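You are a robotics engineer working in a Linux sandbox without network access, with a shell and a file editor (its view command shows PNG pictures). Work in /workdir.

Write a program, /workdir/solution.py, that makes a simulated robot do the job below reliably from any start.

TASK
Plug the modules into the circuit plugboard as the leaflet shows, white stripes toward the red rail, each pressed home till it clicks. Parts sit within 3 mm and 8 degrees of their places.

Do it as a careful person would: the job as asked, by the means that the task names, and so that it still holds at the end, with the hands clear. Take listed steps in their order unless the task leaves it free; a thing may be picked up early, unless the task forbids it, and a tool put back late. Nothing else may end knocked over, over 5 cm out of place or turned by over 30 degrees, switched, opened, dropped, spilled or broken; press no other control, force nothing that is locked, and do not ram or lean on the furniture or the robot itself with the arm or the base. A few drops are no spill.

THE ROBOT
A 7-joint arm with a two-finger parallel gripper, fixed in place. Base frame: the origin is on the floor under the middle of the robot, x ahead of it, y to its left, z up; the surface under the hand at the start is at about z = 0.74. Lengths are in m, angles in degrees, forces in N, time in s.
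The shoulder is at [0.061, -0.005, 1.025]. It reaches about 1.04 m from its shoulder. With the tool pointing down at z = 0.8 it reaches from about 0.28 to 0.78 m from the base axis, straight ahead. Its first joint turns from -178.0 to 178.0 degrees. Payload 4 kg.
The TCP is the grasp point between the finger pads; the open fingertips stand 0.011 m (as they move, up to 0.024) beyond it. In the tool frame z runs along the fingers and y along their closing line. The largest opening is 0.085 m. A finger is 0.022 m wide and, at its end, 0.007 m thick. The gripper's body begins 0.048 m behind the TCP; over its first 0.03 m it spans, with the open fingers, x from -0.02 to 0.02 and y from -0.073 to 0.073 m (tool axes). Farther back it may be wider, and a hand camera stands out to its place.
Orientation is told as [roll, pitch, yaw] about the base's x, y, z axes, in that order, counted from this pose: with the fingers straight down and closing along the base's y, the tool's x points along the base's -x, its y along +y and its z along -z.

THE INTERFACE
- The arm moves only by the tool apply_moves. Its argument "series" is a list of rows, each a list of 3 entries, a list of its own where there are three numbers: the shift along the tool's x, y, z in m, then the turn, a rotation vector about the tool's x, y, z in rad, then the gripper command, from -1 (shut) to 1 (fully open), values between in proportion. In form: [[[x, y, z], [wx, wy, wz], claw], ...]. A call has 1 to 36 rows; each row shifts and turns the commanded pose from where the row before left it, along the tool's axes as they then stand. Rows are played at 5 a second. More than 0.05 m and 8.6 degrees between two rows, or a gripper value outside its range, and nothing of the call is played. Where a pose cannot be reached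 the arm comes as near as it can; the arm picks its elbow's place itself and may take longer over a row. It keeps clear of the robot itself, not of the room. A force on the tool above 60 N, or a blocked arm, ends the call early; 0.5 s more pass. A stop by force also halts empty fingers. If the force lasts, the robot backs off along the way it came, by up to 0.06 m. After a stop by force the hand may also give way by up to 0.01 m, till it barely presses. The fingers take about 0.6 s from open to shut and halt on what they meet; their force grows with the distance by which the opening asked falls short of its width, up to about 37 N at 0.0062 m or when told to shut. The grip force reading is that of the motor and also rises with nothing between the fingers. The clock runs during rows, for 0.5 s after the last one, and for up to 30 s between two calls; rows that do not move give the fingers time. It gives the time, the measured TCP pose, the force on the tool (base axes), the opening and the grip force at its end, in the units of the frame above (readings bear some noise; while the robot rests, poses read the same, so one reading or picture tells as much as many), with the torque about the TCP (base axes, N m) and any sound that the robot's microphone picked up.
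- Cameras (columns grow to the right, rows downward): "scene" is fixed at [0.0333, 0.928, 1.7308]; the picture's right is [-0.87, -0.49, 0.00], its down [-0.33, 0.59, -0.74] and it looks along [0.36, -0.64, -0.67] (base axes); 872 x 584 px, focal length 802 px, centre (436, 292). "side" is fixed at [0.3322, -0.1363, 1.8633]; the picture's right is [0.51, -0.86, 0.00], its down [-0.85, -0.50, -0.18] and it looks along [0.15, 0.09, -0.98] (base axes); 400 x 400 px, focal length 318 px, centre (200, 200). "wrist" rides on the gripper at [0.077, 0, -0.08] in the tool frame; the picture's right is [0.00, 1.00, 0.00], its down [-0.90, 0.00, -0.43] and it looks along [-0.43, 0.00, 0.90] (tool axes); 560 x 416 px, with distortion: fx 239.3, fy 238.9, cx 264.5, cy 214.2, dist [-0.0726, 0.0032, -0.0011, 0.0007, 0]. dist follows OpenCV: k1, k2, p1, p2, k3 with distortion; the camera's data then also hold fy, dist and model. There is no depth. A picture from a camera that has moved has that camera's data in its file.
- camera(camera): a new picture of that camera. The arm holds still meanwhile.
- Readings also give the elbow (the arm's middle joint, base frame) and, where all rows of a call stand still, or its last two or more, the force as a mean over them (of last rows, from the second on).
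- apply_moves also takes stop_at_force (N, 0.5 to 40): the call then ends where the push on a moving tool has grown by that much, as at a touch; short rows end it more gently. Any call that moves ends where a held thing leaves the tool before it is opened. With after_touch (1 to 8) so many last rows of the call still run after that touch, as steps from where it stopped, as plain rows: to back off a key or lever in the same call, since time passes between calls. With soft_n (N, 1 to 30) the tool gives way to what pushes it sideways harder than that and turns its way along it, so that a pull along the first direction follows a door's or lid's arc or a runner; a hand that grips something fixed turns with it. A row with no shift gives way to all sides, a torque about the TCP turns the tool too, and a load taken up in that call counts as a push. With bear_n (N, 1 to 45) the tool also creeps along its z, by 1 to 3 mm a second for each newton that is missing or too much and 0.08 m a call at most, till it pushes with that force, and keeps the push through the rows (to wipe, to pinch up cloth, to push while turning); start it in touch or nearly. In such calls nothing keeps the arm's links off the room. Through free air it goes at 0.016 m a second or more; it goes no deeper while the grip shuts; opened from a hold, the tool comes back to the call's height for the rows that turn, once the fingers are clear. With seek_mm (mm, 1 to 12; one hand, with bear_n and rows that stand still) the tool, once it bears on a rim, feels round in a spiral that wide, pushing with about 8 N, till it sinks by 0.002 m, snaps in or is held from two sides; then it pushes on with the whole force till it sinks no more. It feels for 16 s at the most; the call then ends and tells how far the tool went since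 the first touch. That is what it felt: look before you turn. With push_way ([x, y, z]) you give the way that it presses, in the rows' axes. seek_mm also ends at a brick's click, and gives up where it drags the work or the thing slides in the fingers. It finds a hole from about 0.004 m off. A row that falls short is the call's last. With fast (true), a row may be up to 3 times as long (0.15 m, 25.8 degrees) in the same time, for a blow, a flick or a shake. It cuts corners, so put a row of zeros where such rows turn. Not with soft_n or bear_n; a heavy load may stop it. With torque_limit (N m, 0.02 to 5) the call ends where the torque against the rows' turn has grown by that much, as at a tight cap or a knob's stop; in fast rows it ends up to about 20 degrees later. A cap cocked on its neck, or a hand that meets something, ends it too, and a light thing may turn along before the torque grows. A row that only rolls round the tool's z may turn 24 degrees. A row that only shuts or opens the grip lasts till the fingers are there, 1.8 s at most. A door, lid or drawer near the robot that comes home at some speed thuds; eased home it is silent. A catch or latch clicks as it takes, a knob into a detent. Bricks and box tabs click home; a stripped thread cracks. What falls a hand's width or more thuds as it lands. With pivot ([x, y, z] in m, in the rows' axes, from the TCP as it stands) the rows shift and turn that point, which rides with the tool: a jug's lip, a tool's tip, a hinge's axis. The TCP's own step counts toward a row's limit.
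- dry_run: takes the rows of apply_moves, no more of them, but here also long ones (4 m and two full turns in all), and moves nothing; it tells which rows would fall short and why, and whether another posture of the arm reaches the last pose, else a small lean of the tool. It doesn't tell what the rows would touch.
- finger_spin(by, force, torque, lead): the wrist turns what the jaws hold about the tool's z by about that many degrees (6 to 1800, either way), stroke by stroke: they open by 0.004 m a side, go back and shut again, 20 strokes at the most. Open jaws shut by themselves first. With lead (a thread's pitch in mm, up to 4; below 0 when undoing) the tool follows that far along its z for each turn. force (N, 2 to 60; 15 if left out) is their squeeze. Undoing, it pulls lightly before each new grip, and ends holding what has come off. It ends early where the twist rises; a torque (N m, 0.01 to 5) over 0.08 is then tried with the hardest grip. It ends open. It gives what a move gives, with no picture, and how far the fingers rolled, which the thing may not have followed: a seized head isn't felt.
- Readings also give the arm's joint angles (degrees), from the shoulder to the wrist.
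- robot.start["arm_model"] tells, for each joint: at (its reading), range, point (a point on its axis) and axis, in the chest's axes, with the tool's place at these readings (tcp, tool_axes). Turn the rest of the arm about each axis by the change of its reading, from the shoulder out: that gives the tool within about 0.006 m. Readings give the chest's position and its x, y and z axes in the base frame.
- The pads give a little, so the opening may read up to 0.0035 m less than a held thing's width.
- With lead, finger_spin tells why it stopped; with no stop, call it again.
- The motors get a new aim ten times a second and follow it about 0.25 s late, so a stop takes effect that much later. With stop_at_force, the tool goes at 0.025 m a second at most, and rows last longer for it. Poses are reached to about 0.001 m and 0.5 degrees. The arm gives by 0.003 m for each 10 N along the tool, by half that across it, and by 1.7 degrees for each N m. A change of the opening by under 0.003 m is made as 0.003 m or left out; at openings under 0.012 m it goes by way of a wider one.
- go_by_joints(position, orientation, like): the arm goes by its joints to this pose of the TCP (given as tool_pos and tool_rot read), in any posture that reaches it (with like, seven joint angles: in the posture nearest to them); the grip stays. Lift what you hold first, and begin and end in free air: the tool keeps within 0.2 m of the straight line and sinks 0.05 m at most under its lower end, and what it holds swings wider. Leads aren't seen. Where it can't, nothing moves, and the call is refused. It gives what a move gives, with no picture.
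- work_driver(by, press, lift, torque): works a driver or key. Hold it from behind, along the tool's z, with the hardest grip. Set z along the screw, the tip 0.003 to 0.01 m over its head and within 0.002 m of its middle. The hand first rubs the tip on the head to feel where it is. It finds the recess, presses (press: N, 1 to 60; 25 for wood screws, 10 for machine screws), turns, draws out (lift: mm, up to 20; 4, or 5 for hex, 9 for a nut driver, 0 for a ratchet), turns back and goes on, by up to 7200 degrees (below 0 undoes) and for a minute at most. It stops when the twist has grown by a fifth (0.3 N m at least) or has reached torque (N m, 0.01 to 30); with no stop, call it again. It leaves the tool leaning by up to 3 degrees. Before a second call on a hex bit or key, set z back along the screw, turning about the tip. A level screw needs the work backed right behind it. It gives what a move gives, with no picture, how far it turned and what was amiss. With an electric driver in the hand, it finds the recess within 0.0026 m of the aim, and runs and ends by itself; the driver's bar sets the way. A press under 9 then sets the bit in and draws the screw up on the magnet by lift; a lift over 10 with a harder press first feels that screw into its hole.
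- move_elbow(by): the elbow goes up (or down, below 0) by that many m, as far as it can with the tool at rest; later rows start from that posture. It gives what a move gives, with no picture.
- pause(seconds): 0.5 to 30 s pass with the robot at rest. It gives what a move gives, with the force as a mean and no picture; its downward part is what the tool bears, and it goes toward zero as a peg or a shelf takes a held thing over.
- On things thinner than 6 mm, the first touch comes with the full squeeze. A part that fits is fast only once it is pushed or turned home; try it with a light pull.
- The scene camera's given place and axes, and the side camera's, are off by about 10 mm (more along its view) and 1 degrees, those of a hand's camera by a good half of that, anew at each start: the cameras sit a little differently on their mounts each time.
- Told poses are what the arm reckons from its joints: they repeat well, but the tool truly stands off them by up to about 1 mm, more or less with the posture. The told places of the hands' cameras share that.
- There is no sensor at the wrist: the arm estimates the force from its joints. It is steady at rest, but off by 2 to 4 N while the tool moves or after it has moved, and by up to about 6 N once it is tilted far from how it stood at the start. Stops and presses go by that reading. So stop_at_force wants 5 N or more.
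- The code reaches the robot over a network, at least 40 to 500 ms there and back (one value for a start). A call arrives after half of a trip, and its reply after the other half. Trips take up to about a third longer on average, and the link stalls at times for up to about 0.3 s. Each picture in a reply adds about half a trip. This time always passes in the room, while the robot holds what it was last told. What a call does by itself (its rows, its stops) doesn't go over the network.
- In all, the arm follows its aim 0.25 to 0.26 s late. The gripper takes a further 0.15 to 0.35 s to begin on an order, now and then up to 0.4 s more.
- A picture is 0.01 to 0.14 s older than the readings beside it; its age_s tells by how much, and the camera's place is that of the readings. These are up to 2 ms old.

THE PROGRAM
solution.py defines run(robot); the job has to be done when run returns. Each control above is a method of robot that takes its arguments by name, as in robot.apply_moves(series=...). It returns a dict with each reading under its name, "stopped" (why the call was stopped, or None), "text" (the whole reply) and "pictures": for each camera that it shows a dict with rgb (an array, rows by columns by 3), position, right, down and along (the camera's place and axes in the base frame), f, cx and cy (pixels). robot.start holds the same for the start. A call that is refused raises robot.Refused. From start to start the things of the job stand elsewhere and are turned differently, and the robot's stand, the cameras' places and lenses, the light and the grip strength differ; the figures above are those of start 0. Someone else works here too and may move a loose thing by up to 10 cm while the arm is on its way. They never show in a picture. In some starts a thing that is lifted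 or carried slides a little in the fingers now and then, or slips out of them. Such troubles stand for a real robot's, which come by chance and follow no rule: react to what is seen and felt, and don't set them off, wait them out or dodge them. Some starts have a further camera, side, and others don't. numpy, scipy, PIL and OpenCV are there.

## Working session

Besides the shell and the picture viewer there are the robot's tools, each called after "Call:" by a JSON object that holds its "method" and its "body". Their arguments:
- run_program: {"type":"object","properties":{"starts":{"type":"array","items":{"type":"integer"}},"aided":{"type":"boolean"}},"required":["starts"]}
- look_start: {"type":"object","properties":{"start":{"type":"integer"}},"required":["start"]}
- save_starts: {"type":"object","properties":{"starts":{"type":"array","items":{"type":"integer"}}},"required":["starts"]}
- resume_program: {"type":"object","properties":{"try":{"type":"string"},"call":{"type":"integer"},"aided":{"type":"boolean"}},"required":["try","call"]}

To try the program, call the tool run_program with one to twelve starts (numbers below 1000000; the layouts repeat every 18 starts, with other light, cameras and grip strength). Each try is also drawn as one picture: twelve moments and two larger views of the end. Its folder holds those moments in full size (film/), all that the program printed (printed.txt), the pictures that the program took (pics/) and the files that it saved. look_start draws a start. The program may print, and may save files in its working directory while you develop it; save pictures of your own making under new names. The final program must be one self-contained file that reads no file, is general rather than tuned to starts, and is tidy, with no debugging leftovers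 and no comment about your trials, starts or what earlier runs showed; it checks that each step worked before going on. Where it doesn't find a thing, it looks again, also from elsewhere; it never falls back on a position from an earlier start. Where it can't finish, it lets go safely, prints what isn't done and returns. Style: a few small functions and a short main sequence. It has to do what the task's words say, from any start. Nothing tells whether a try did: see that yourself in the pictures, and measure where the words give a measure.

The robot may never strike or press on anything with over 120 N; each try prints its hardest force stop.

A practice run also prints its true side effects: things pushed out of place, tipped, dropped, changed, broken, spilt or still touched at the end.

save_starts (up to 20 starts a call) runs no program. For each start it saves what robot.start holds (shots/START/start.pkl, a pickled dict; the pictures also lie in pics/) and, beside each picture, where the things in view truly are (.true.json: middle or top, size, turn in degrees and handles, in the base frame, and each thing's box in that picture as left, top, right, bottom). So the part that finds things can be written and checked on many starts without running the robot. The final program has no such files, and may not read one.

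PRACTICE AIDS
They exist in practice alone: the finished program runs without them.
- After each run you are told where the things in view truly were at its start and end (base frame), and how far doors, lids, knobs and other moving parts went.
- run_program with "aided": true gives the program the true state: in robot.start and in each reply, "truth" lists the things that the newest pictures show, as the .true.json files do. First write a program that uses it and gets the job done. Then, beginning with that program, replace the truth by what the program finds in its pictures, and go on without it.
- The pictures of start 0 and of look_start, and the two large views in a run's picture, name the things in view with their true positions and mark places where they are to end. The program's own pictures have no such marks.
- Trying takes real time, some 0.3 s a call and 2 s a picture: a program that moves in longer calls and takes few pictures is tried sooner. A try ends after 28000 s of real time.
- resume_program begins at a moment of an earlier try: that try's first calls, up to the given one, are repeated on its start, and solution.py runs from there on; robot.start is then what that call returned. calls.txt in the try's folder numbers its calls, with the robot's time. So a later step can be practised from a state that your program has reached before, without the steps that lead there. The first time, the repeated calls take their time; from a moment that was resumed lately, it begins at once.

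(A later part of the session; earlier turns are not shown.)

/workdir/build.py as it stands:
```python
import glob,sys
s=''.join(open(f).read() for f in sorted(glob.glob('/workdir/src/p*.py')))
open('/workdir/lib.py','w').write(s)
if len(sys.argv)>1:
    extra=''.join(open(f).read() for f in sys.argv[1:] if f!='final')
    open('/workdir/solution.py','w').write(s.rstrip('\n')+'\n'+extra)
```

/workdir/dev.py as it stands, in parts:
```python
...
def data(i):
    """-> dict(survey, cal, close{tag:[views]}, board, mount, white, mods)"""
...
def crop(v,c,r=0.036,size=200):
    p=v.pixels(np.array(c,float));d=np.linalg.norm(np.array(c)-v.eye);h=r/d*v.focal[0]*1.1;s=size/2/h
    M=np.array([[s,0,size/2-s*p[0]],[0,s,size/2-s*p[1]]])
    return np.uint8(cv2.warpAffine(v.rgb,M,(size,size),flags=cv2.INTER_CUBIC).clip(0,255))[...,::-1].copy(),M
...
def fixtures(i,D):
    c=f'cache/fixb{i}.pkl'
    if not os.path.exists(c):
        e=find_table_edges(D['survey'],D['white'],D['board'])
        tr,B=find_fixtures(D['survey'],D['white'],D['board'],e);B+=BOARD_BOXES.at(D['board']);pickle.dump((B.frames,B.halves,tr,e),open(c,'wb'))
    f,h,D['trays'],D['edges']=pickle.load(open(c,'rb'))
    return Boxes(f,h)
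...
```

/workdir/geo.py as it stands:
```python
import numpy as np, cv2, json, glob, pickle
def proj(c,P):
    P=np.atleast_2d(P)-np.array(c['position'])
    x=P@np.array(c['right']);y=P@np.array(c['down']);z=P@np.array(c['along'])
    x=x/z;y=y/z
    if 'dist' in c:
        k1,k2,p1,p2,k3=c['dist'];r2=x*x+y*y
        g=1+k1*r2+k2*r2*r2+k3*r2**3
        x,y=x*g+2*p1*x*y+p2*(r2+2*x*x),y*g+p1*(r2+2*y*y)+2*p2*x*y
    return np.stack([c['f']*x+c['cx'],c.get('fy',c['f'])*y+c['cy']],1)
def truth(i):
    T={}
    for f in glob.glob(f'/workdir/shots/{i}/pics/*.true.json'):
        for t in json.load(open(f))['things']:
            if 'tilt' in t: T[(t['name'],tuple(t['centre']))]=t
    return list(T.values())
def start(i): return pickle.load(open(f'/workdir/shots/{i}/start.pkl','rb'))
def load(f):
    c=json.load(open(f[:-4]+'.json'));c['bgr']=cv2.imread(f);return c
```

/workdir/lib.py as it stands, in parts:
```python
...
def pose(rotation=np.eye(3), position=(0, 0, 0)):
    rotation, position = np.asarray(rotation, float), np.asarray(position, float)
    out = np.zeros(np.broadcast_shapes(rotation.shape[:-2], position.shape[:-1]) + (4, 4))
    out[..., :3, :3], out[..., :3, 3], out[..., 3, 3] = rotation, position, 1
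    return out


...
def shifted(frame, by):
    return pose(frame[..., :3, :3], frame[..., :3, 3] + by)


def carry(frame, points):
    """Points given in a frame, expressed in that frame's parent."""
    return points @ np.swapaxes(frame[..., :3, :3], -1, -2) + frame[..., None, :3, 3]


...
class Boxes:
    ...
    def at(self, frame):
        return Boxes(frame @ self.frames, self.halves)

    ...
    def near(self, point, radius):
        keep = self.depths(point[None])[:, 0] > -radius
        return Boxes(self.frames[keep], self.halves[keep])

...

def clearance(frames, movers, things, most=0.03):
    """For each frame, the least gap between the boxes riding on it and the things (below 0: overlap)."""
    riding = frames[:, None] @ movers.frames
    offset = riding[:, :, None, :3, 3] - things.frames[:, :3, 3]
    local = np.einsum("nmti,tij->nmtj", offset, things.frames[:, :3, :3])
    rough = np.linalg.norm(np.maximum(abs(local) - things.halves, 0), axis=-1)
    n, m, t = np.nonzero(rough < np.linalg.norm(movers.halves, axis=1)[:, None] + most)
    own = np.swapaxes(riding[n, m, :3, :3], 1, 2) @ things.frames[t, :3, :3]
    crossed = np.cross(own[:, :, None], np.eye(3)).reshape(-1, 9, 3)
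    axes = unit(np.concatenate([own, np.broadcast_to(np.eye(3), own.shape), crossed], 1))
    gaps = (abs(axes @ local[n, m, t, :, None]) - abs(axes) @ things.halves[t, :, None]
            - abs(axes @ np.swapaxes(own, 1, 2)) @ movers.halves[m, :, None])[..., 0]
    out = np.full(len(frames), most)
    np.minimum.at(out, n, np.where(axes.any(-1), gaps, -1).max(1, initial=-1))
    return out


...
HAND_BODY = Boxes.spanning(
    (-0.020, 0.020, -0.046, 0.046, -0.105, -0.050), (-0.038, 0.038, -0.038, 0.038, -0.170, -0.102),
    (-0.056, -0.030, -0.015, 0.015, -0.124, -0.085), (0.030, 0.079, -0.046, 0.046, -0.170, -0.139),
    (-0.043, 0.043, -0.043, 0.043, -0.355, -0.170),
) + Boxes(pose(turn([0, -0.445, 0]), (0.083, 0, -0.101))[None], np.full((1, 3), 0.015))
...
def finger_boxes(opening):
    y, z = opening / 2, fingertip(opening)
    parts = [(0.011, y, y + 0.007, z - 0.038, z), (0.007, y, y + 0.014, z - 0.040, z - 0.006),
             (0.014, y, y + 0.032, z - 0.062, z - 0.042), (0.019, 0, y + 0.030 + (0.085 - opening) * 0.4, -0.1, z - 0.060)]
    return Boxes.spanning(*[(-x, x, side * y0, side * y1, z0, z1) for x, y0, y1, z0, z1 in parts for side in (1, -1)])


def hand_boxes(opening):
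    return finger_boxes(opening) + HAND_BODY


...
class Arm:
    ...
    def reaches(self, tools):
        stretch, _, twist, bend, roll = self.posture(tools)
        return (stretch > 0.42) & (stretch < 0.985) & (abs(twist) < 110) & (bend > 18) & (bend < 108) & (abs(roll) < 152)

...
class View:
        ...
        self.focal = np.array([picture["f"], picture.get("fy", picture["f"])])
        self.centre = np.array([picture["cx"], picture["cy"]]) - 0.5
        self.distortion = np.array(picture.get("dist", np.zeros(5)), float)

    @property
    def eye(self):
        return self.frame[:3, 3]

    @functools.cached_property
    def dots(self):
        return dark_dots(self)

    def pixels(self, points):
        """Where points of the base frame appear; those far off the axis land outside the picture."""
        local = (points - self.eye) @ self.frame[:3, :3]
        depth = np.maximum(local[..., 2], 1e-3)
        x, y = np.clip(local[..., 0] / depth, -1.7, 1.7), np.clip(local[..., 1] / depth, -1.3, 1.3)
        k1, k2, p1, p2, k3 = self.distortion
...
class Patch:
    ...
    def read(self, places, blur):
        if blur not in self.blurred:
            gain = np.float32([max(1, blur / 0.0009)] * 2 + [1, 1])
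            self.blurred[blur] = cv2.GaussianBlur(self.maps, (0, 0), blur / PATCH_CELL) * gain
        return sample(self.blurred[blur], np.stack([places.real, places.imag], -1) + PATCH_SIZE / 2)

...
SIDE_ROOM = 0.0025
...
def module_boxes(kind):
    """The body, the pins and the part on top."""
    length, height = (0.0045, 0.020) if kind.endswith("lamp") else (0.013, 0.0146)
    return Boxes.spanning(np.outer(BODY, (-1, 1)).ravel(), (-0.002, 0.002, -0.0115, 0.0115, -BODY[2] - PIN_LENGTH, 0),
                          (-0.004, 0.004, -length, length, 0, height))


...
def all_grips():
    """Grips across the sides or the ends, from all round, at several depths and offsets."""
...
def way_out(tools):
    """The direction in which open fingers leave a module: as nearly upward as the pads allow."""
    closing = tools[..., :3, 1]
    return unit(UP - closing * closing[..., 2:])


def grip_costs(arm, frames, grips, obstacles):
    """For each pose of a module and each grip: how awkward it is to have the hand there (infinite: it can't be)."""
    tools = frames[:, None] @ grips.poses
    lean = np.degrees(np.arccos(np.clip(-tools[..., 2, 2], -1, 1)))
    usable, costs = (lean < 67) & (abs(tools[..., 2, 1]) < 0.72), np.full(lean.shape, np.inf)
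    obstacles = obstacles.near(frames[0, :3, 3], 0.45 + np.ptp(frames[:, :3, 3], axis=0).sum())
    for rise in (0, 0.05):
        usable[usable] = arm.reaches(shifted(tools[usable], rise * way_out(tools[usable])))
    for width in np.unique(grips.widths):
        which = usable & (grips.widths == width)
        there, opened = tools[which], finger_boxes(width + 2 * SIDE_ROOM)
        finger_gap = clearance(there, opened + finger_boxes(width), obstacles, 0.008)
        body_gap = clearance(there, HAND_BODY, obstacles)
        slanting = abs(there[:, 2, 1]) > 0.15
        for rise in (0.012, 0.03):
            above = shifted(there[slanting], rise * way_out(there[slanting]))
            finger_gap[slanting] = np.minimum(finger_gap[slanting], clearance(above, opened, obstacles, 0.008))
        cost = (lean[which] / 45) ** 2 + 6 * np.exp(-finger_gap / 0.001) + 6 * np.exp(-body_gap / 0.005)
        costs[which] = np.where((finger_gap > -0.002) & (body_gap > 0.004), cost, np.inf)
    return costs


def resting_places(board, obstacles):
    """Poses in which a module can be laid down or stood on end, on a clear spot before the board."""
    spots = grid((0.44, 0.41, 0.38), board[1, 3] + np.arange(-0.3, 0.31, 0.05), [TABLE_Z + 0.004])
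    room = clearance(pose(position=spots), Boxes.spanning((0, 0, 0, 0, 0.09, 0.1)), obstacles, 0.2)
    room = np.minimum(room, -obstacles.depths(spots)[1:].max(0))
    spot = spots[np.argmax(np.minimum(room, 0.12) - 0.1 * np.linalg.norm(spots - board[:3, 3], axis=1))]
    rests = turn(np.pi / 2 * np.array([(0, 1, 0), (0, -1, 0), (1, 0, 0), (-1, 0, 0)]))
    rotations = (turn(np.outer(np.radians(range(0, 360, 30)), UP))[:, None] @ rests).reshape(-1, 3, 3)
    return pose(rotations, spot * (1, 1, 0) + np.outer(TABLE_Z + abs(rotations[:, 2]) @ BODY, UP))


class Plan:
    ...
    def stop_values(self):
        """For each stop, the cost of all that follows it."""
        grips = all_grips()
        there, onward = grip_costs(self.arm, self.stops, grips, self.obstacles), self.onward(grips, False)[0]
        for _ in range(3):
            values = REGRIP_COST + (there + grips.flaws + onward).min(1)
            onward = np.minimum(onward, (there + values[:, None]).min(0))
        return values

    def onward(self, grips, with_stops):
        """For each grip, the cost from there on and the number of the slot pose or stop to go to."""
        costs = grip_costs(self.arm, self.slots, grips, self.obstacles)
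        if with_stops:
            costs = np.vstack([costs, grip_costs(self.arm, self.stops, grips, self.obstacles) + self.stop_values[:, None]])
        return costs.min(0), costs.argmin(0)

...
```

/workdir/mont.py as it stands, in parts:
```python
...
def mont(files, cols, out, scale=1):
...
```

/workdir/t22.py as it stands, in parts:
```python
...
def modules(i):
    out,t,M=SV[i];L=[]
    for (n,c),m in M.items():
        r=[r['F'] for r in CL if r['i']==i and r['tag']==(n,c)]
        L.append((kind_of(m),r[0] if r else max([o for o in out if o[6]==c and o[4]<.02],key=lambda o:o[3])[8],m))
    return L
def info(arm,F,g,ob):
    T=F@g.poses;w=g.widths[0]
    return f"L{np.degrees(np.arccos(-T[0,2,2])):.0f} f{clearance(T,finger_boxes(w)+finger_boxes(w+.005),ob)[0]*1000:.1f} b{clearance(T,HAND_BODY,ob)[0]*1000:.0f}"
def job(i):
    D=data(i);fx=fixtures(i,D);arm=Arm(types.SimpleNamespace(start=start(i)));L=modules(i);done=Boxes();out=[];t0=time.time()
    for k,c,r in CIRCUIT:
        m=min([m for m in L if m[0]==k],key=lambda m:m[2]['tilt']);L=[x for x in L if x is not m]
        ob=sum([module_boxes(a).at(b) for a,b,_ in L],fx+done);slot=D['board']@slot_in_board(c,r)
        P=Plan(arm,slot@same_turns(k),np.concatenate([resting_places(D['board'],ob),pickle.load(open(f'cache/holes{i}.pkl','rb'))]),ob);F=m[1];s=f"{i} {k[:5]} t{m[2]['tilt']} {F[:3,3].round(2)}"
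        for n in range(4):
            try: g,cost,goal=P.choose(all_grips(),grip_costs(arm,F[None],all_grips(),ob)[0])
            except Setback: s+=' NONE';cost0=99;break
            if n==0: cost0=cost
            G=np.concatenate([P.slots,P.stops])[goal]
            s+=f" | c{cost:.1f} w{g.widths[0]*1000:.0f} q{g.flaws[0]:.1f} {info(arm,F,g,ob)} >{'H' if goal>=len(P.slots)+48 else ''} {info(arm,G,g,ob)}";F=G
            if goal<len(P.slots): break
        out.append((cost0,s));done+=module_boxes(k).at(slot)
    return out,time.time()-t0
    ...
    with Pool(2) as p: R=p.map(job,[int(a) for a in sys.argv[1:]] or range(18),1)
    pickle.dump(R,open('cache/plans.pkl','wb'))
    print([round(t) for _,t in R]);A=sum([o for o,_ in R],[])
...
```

```bash
kill -- -$(cat /tmp/bash_jobs.1000/1a4b67fa9bf1/pid); cd /workdir && cp lib.py lib_old.py && python3 - <<'E'
f='src/p1_base.py'
s=open(f).read()
a=s.index('def clearance')
s=s[:a]+'''def box_gaps(rotations, centres, halves, half):
    """Gaps, by separating axes, between boxes (one per last index) and an upright box round the origin."""
    def rolled(values, axis):
        return np.roll(values, -1, axis), np.roll(values, -2, axis)

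    size, half, centres = abs(rotations), half[:, None, None], centres[:, None]
    faces = abs(centres) - half - (size * halves).sum(1, keepdims=True)
    own_faces = abs((rotations * centres).sum(0)) - halves - (size * half).sum(0)
    (c1, c2), (r1, r2), (a1, a2) = rolled(centres, 0), rolled(rotations, 0), rolled(half, 0)
    (b1, b2), (s1, s2) = rolled(halves, 0), rolled(size, 1)
    edges = abs(c2 * r1 - c1 * r2) - a1 * abs(r2) - a2 * abs(r1) - b1 * s2 - b2 * s1 - 1e-5
    edges /= np.sqrt(np.maximum(1 - size * size, 1e-12))
    return np.maximum(np.maximum(faces.max((0, 1)), own_faces.max(0)), edges.max((0, 1)))


def clearance(frames, movers, things, most=0.03):
    """For each frame, the least gap between the boxes riding on it and the things (below 0: overlap)."""
    out, reach = np.full(len(frames), most), np.linalg.norm(movers.halves, axis=1) + most
    centres = carry(frames, movers.frames[:, :3, 3])
    for inverse, half in zip(np.linalg.inv(things.frames), things.halves):
        local = carry(inverse, centres.reshape(-1, 3)).reshape(centres.shape)
        outside = np.maximum(abs(local) - half, 0)
        n, m = np.nonzero(np.einsum("nmi,nmi->nm", outside, outside) < reach ** 2)
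        if len(n):
            rotations = (inverse[:3, :3] @ frames[n, :3, :3] @ movers.frames[m, :3, :3]).transpose(1, 2, 0)
            np.minimum.at(out, n, box_gaps(rotations.copy(), local[n, m].T.copy(), movers.halves[m].T.copy(), half))
    return out
'''
open(f,'w').write(s)
f='src/p6_plan.py'
s=open(f).read()
a=s.index('def grip_costs');b=s.index('def resting_places')
s=s[:a]+'''def grip_costs(arm, frame, grips, obstacles):
    """For each grip on a module at a pose: how awkward it is to have the hand there (infinite: it can't be)."""
    tools = frame @ grips.poses
    lean = np.degrees(np.arccos(np.clip(-tools[:, 2, 2], -1, 1)))
    usable, costs = (lean < 67) & (abs(tools[:, 2, 1]) < 0.72), np.full(len(tools), np.inf)
    for rise in (0, 0.05):
        usable[usable] = arm.reaches(shifted(tools[usable], rise * way_out(tools[usable])))
    close = obstacles.near(frame[:3, 3], 0.14)
    for width in np.unique(grips.widths):
        which, opened = np.nonzero(usable & (grips.widths == width))[0], finger_boxes(width + 2 * SIDE_ROOM)
        gaps = clearance(tools[which], opened + finger_boxes(width), close, 0.008)
        for rise in (0.012, 0.03):
            slanting = (gaps > -0.002) & (abs(tools[which, 2, 1]) > 0.15)
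            above = shifted(tools[which[slanting]], rise * way_out(tools[which[slanting]]))
            gaps[slanting] = np.minimum(gaps[slanting], clearance(above, opened, close, 0.008))
        which, gaps = which[gaps > -0.002], gaps[gaps > -0.002]
        room = clearance(tools[which], HAND_BODY, obstacles.near(frame[:3, 3], 0.42))
        cost = (lean[which] / 45) ** 2 + 6 * np.exp(-gaps / 0.001) + 6 * np.exp(-np.maximum(room, 0) / 0.005)
        costs[which] = np.where(room > 0.004, cost, np.inf)
    return costs


'''+s[b:]
s=s.replace('''    @functools.cached_property
    def stop_values''','''    def costs(self, frames, grips):
        return np.array([grip_costs(self.arm, frame, grips, self.obstacles) for frame in frames])

    @functools.cached_property
    def stop_values''')
s=s.replace("grip_costs(self.arm, self.stops, grips, self.obstacles)","self.costs(self.stops, grips)").replace("grip_costs(self.arm, self.slots, grips, self.obstacles)","self.costs(self.slots, grips)")
open(f,'w').write(s)
E
python3 build.py; sed -i 's/grip_costs(arm,F\[None\],all_grips(),ob)\[0\]/grip_costs(arm,F,all_grips(),ob)/; s/np.arccos(-T\[0,2,2\])/np.arccos(min(1,-T[0,2,2]))/' t22.py; python3 - <<'E'
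import lib,lib_old,numpy as np
from scipy.spatial.transform import Rotation as R
r=np.random.default_rng(0)
F=lib.pose(R.random(3000).as_matrix(),r.normal(size=(3000,3))*.1);F[:500,:3,:3]=np.eye(3)
T=lib.TRAY_BOXES;M=lib.hand_boxes(.03)
a=lib.clearance(F,M,T);b=lib_old.clearance(F,M,T);print(abs(a-b).max(),(a<.03).mean())
E
time timeout 560 python3 t22.py
```

```text
4.286065334170239e-05 0.6823333333333333
5604
[2, 4, 6, 3, 4, 3, 5, 4, 4, 4, 6, 4, 6, 5, 5, 4, 4, 7]
[147   4   5  10   4   8  30   8  11   8  17]
9 link t142 [ 0.78 -0.3   0.76] NONE
8 link t90 [ 0.6  -0.18  0.76] NONE
8 green t126 [ 0.78 -0.23  0.75] NONE
7 red l t123 [0.79 0.3  0.76] NONE
6 link t135 [ 0.78 -0.22  0.75] NONE
6 beige t159 [ 0.47 -0.13  0.75] NONE
5 beige t159 [0.78 0.3  0.75] NONE
2 red l t87 [0.64 0.24 0.76] NONE
2 orang t84 [0.68 0.47 0.76] NONE
17 link t90 [ 0.81 -0.12  0.76] NONE
17 fuse t78 [0.68 0.51 0.76] NONE
16 fuse t131 [0.79 0.18 0.75] NONE
16 diode t161 [0.38 0.4  0.75] NONE
15 beige t90 [0.54 0.57 0.75] NONE
14 green t94 [ 0.67 -0.45  0.75] NONE
11 beige t108 [0.65 0.53 0.76] NONE
1 fuse t155 [0.79 0.19 0.75] NONE
13 link t148 [ 0.84 -0.18  0.76] | c49.7 w22 q5.3 L44 f-1.5 b12 > L50 f15.7 b22 | c9.0 w22 q1.0 L40 f4.4 b30 >H L50 f4.4 b30 | c0.8 w22 q0.5 L10 f4.2 b30 > L10 f4.2 b30
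10 green t92 [ 0.62 -0.37  0.76] | c36.4 w38 q4.1 L13 f-1.3 b30 > L0 f16.0 b30 | c5.2 w38 q2.0 L50 f3.9 b10 > L40 f4.5 b24
4 green t86 [ 0.69 -0.42  0.76] | c33.9 w38 q4.1 L12 f-1.2 b30 > L0 f16.0 b30 | c5.2 w38 q2.0 L50 f3.9 b10 > L40 f4.5 b24
15 green t104 [ 0.57 -0.12  0.76] | c31.4 w38 q2.2 L15 f-1.1 b30 > L10 f3.2 b30 | c5.2 w38 q2.0 L50 f3.9 b10 > L40 f4.5 b24
13 beige t159 [ 0.5  -0.06  0.75] | c24.9 w22 q5.8 L36 f1.6 b26 > L60 f23.0 b7 | c9.0 w22 q1.0 L40 f4.4 b30 >H L50 f4.4 b30 | c0.8 w22 q0.5 L10 f4.2 b30 > L10 f4.2 b30
11 link t82 [ 0.62 -0.37  0.76] | c22.6 w38 q3.7 L12 f0.4 b30 > L10 f14.0 b30 | c9.7 w38 q1.5 L30 f4.0 b30 >H L60 f3.1 b30 | c0.6 w22 q0.5 L0 f6.0 b30 > L0 f6.0 b30
7 link t83 [ 0.55 -0.13  0.76] | c21.4 w38 q3.7 L11 f-0.3 b30 > L10 f14.0 b30 | c4.3 w38 q1.5 L30 f4.0 b30 > L60 f3.1 b18
7 green t149 [ 0.59 -0.42  0.76] | c21.3 w22 q3.7 L0 f22.8 b30 > L60 f21.5 b5 | c8.7 w22 q1.0 L40 f4.4 b30 >H L50 f4.4 b30 | c0.6 w22 q0.5 L0 f6.0 b30 > L0 f6.0 b30
10 link t82 [ 0.57 -0.37  0.76] | c18.7 w38 q3.7 L9 f0.1 b30 > L10 f14.0 b30 | c4.2 w38 q1.5 L30 f4.0 b30 > L60 f3.1 b28
3 green t80 [ 0.66 -0.42  0.76] | c18.4 w38 q3.9 L23 f0.2 b30 > L10 f11.0 b30 | c4.2 w38 q1.5 L30 f4.0 b30 > L60 f3.1 b28
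9 beige t159 [0.72 0.49 0.75] | c18.2 w22 q1.3 L54 f2.3 b15 > L40 f5.9 b30 | c8.7 w22 q1.0 L40 f4.4 b30 >H L50 f4.4 b30 | c0.6 w22 q0.5 L0 f6.0 b30 > L0 f6.0 b30
10 link t81 [ 0.58 -0.13  0.76] | c16.8 w38 q3.9 L15 f0.6 b30 > L20 f13.0 b30 | c4.3 w38 q1.5 L30 f4.0 b30 > L60 f3.1 b18
4 diode t90 [0.6  0.45 0.76] | c15.9 w38 q0.7 L8 f3.0 b30 > L10 f5.7 b30 | c9.7 w38 q1.5 L30 f4.0 b30 >H L60 f3.1 b28 | c0.6 w22 q0.5 L0 f6.0 b30 > L0 f6.0 b30
2 diode t90 [0.57 0.46 0.76] | c15.7 w38 q0.7 L12 f4.0 b30 > L10 f5.7 b30 | c9.7 w38 q1.5 L30 f4.0 b30 >H L60 f3.1 b28 | c0.6 w22 q0.5 L0 f6.0 b30 > L0 f6.0 b30
11 beige t90 [ 0.49 -0.12  0.76] | c15.5 w38 q0.7 L0 f7.3 b30 > L0 f7.0 b30 | c9.8 w38 q1.5 L30 f4.0 b24 >H L60 f3.1 b26 | c0.6 w22 q0.5 L0 f6.0 b30 > L0 f6.0 b30
14 beige t90 [ 0.39 -0.37  0.75] | c15.3 w38 q0.6 L0 f6.8 b30 > L0 f7.0 b30 | c9.7 w38 q1.5 L30 f4.0 b30 >H L60 f3.1 b30 | c0.6 w22 q0.5 L0 f6.0 b30 > L0 f6.0 b30
2 link t90 [ 0.66 -0.15  0.76] | c15.3 w22 q1.4 L10 f4.2 b30 > L10 f12.1 b30 | c8.7 w22 q1.0 L40 f4.4 b30 >H L50 f4.4 b30 | c0.6 w22 q0.5 L0 f6.0 b30 > L0 f6.0 b30
4 link t106 [ 0.64 -0.15  0.76] | c15.3 w38 q3.0 L10 f2.1 b30 > L20 f1.6 b30 | c4.9 w38 q2.0 L40 f5.5 b30 > L50 f2.9 b13
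12 green t90 [ 0.63 -0.33  0.75] | c15.3 w38 q0.6 L3 f6.7 b28 > L0 f7.0 b30 | c9.7 w38 q1.3 L50 f2.6 b30 >H L40 f2.9 b30 | c0.6 w22 q0.5 L0 f6.0 b30 > L0 f6.0 b30
8 beige t90 [ 0.48 -0.47  0.76] | c14.4 w22 q0.5 L1 f11.5 b30 > L0 f12.0 b30 | c8.8 w22 q1.0 L40 f4.4 b30 >H L50 f4.4 b20 | c0.6 w22 q0.5 L0 f6.0 b30 > L0 f6.0 b30
5 green t90 [ 0.67 -0.45  0.75] | c14.0 w38 q1.9 L10 f1.2 b30 > L10 f11.6 b30 | c5.2 w38 q2.0 L50 f3.9 b10 > L40 f4.5 b24
1 link t105 [ 0.78 -0.31  0.76] | c13.9 w38 q1.4 L36 f2.2 b26 > L50 f4.9 b11 | c4.2 w38 q1.5 L30 f4.0 b30 > L60 f3.1 b28
14 beige t159 [0.68 0.53 0.75] | c13.5 w22 q2.0 L46 f3.2 b18 > L50 f5.2 b12 | c3.2 w22 q1.0 L40 f4.4 b30 > L50 f4.4 b20
real	0m43.034s
user	1m20.695s
sys	0m1.367s
```

```bash
cd /workdir && cat > t25.py <<'E'
from t22 import *
R=pickle.load(open('cache/plans.pkl','rb'));ims=[]
for i,(out,t) in enumerate(R):
    bad=[s for c,s in out if c>21]
    if not bad: continue
    D=data(i);fx=fixtures(i,D);arm=Arm(types.SimpleNamespace(start=start(i)));L=modules(i)
    for k,F,m in L:
        if not any(s.startswith(f"{i} {k[:5]} t{m['tilt']} {F[:3,3].round(2)}") for s in bad): continue
        ob=sum([module_boxes(a).at(b) for a,b,_ in L if b is not F],fx);G=all_grips()
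        c=grip_costs(arm,F,G,ob);T=F@G.poses;lean=np.degrees(np.arccos(np.clip(-T[:,2,2],-1,1)))
        s=f"{i} {k[:5]} t{m['tilt']} up={F[2,:3].round(2)} n={np.isfinite(c).sum()}"
        for w in(.022,.038):
            q=np.isclose(G.widths,w)&(lean<67);gap=clearance(T[q],finger_boxes(w)+finger_boxes(w+.005),ob);r=arm.reaches(T[q])
            s+=f' | w{w*1000:.0f} n{np.isfinite(c[q]).sum()} gap{gap.max(initial=-1)*1000:.1f} reach{r.mean() if len(r) else 0:.2f} gapr{gap[r].max(initial=-1)*1000:.1f}'
        print(s)
        vs=D['close'].get((m['name'],tuple(m['centre'])))
        for v in vs[:2]:
            im,_=crop(v,F[:3,3],.055,200);cv2.putText(im,f'{i} {k[:5]}',(2,12),0,.5,(0,255,255));ims.append(im)
mont(ims,8,'v/a.png')
E
python3 t25.py 2>&1 | grep -v Warn
```

```text
1 fuse t155 up=[ 0.44 -0.01 -0.9 ] n=90 | w22 n14 gap-0.3 reach0.68 gapr-0.3 | w38 n76 gap7.3 reach0.13 gapr6.7
2 red l t87 up=[-0.97 -0.23  0.05] n=0 | w22 n0 gap-1000.0 reach0.00 gapr-1000.0 | w38 n0 gap-2.8 reach0.62 gapr-2.8
2 orang t84 up=[-0.98  0.19  0.07] n=0 | w22 n0 gap-1000.0 reach0.00 gapr-1000.0 | w38 n0 gap-0.9 reach0.08 gapr-2.5
4 green t86 up=[-0.98  0.2   0.05] n=8 | w22 n0 gap-1000.0 reach0.00 gapr-1000.0 | w38 n8 gap-1.2 reach0.54 gapr-1.2
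5 beige t159 up=[ 0.35 -0.01 -0.93] n=180 | w22 n52 gap1.7 reach0.61 gapr1.7 | w38 n128 gap9.6 reach0.33 gapr9.6
6 link t135 up=[ 0.7   0.   -0.72] n=92 | w22 n0 gap-7.5 reach0.34 gapr-7.5 | w38 n92 gap7.4 reach0.19 gapr6.5
6 beige t159 up=[ 0.37  0.03 -0.93] n=248 | w22 n139 gap11.8 reach0.24 gapr11.8 | w38 n109 gap1.3 reach0.77 gapr1.3
7 red l t123 up=[ 0.8   0.11 -0.59] n=83 | w22 n0 gap-13.8 reach0.23 gapr-19.9 | w38 n83 gap5.8 reach0.30 gapr5.2
7 link t83 up=[-0.98 -0.17  0.09] n=4 | w22 n0 gap-1000.0 reach0.00 gapr-1000.0 | w38 n4 gap-0.3 reach0.18 gapr-0.3
7 green t149 up=[ 0.01  0.5  -0.86] n=592 | w22 n448 gap25.8 reach0.81 gapr25.8 | w38 n144 gap6.0 reach0.27 gapr6.0
8 link t90 up=[ 0.98 -0.19 -0.06] n=0 | w22 n0 gap-1000.0 reach0.00 gapr-1000.0 | w38 n0 gap-2.4 reach0.39 gapr-2.4
8 green t126 up=[ 0.78  0.01 -0.63] n=86 | w22 n0 gap-10.7 reach0.27 gapr-18.4 | w38 n86 gap9.2 reach0.15 gapr8.3
9 link t142 up=[ 0.6 -0.  -0.8] n=121 | w22 n0 gap-2.4 reach0.29 gapr-2.4 | w38 n121 gap9.4 reach0.28 gapr9.4
10 green t92 up=[-0.98  0.22  0.01] n=1 | w22 n0 gap-1000.0 reach0.00 gapr-1000.0 | w38 n1 gap-1.3 reach0.16 gapr-1.3
11 link t82 up=[0.98 0.19 0.1 ] n=9 | w22 n0 gap-1000.0 reach0.00 gapr-1000.0 | w38 n9 gap0.4 reach0.19 gapr0.4
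11 beige t108 up=[ 0.91  0.27 -0.31] n=82 | w22 n0 gap-35.8 reach0.83 gapr-35.8 | w38 n82 gap15.9 reach0.10 gapr14.4
13 link t148 up=[-0.48  0.07 -0.88] n=75 | w22 n24 gap-1.0 reach0.74 gapr-1.0 | w38 n51 gap9.8 reach0.08 gapr9.2
13 beige t159 up=[-0.35 -0.   -0.94] n=640 | w22 n446 gap11.0 reach0.96 gapr11.0 | w38 n194 gap15.9 reach0.25 gapr15.9
14 green t94 up=[ 1.    0.01 -0.09] n=0 | w22 n0 gap-1000.0 reach0.00 gapr-1000.0 | w38 n0 gap9.8 reach0.00 gapr-1000.0
15 beige t90 up=[-1.   -0.    0.02] n=0 | w22 n0 gap-1000.0 reach0.00 gapr-1000.0 | w38 n0 gap16.0 reach0.00 gapr-1000.0
15 green t104 up=[-0.94 -0.26 -0.22] n=20 | w22 n0 gap-1000.0 reach0.00 gapr-1000.0 | w38 n20 gap2.1 reach0.38 gapr1.9
16 fuse t131 up=[ 0.73  0.01 -0.68] n=105 | w22 n0 gap-6.3 reach0.23 gapr-14.4 | w38 n105 gap9.9 reach0.26 gapr7.4
16 diode t161 up=[-0.39  0.04 -0.92] n=180 | w22 n80 gap9.9 reach0.80 gapr9.9 | w38 n100 gap14.4 reach0.18 gapr14.4
17 fuse t78 up=[-0.96 -0.19  0.2 ] n=0 | w22 n0 gap-1000.0 reach0.00 gapr-1000.0 | w38 n0 gap5.1 reach0.00 gapr-1000.0
17 link t90 up=[-1.   -0.05 -0.01] n=0 | w22 n0 gap-1000.0 reach0.00 gapr-1000.0 | w38 n0 gap14.4 reach0.00 gapr-1000.0
```

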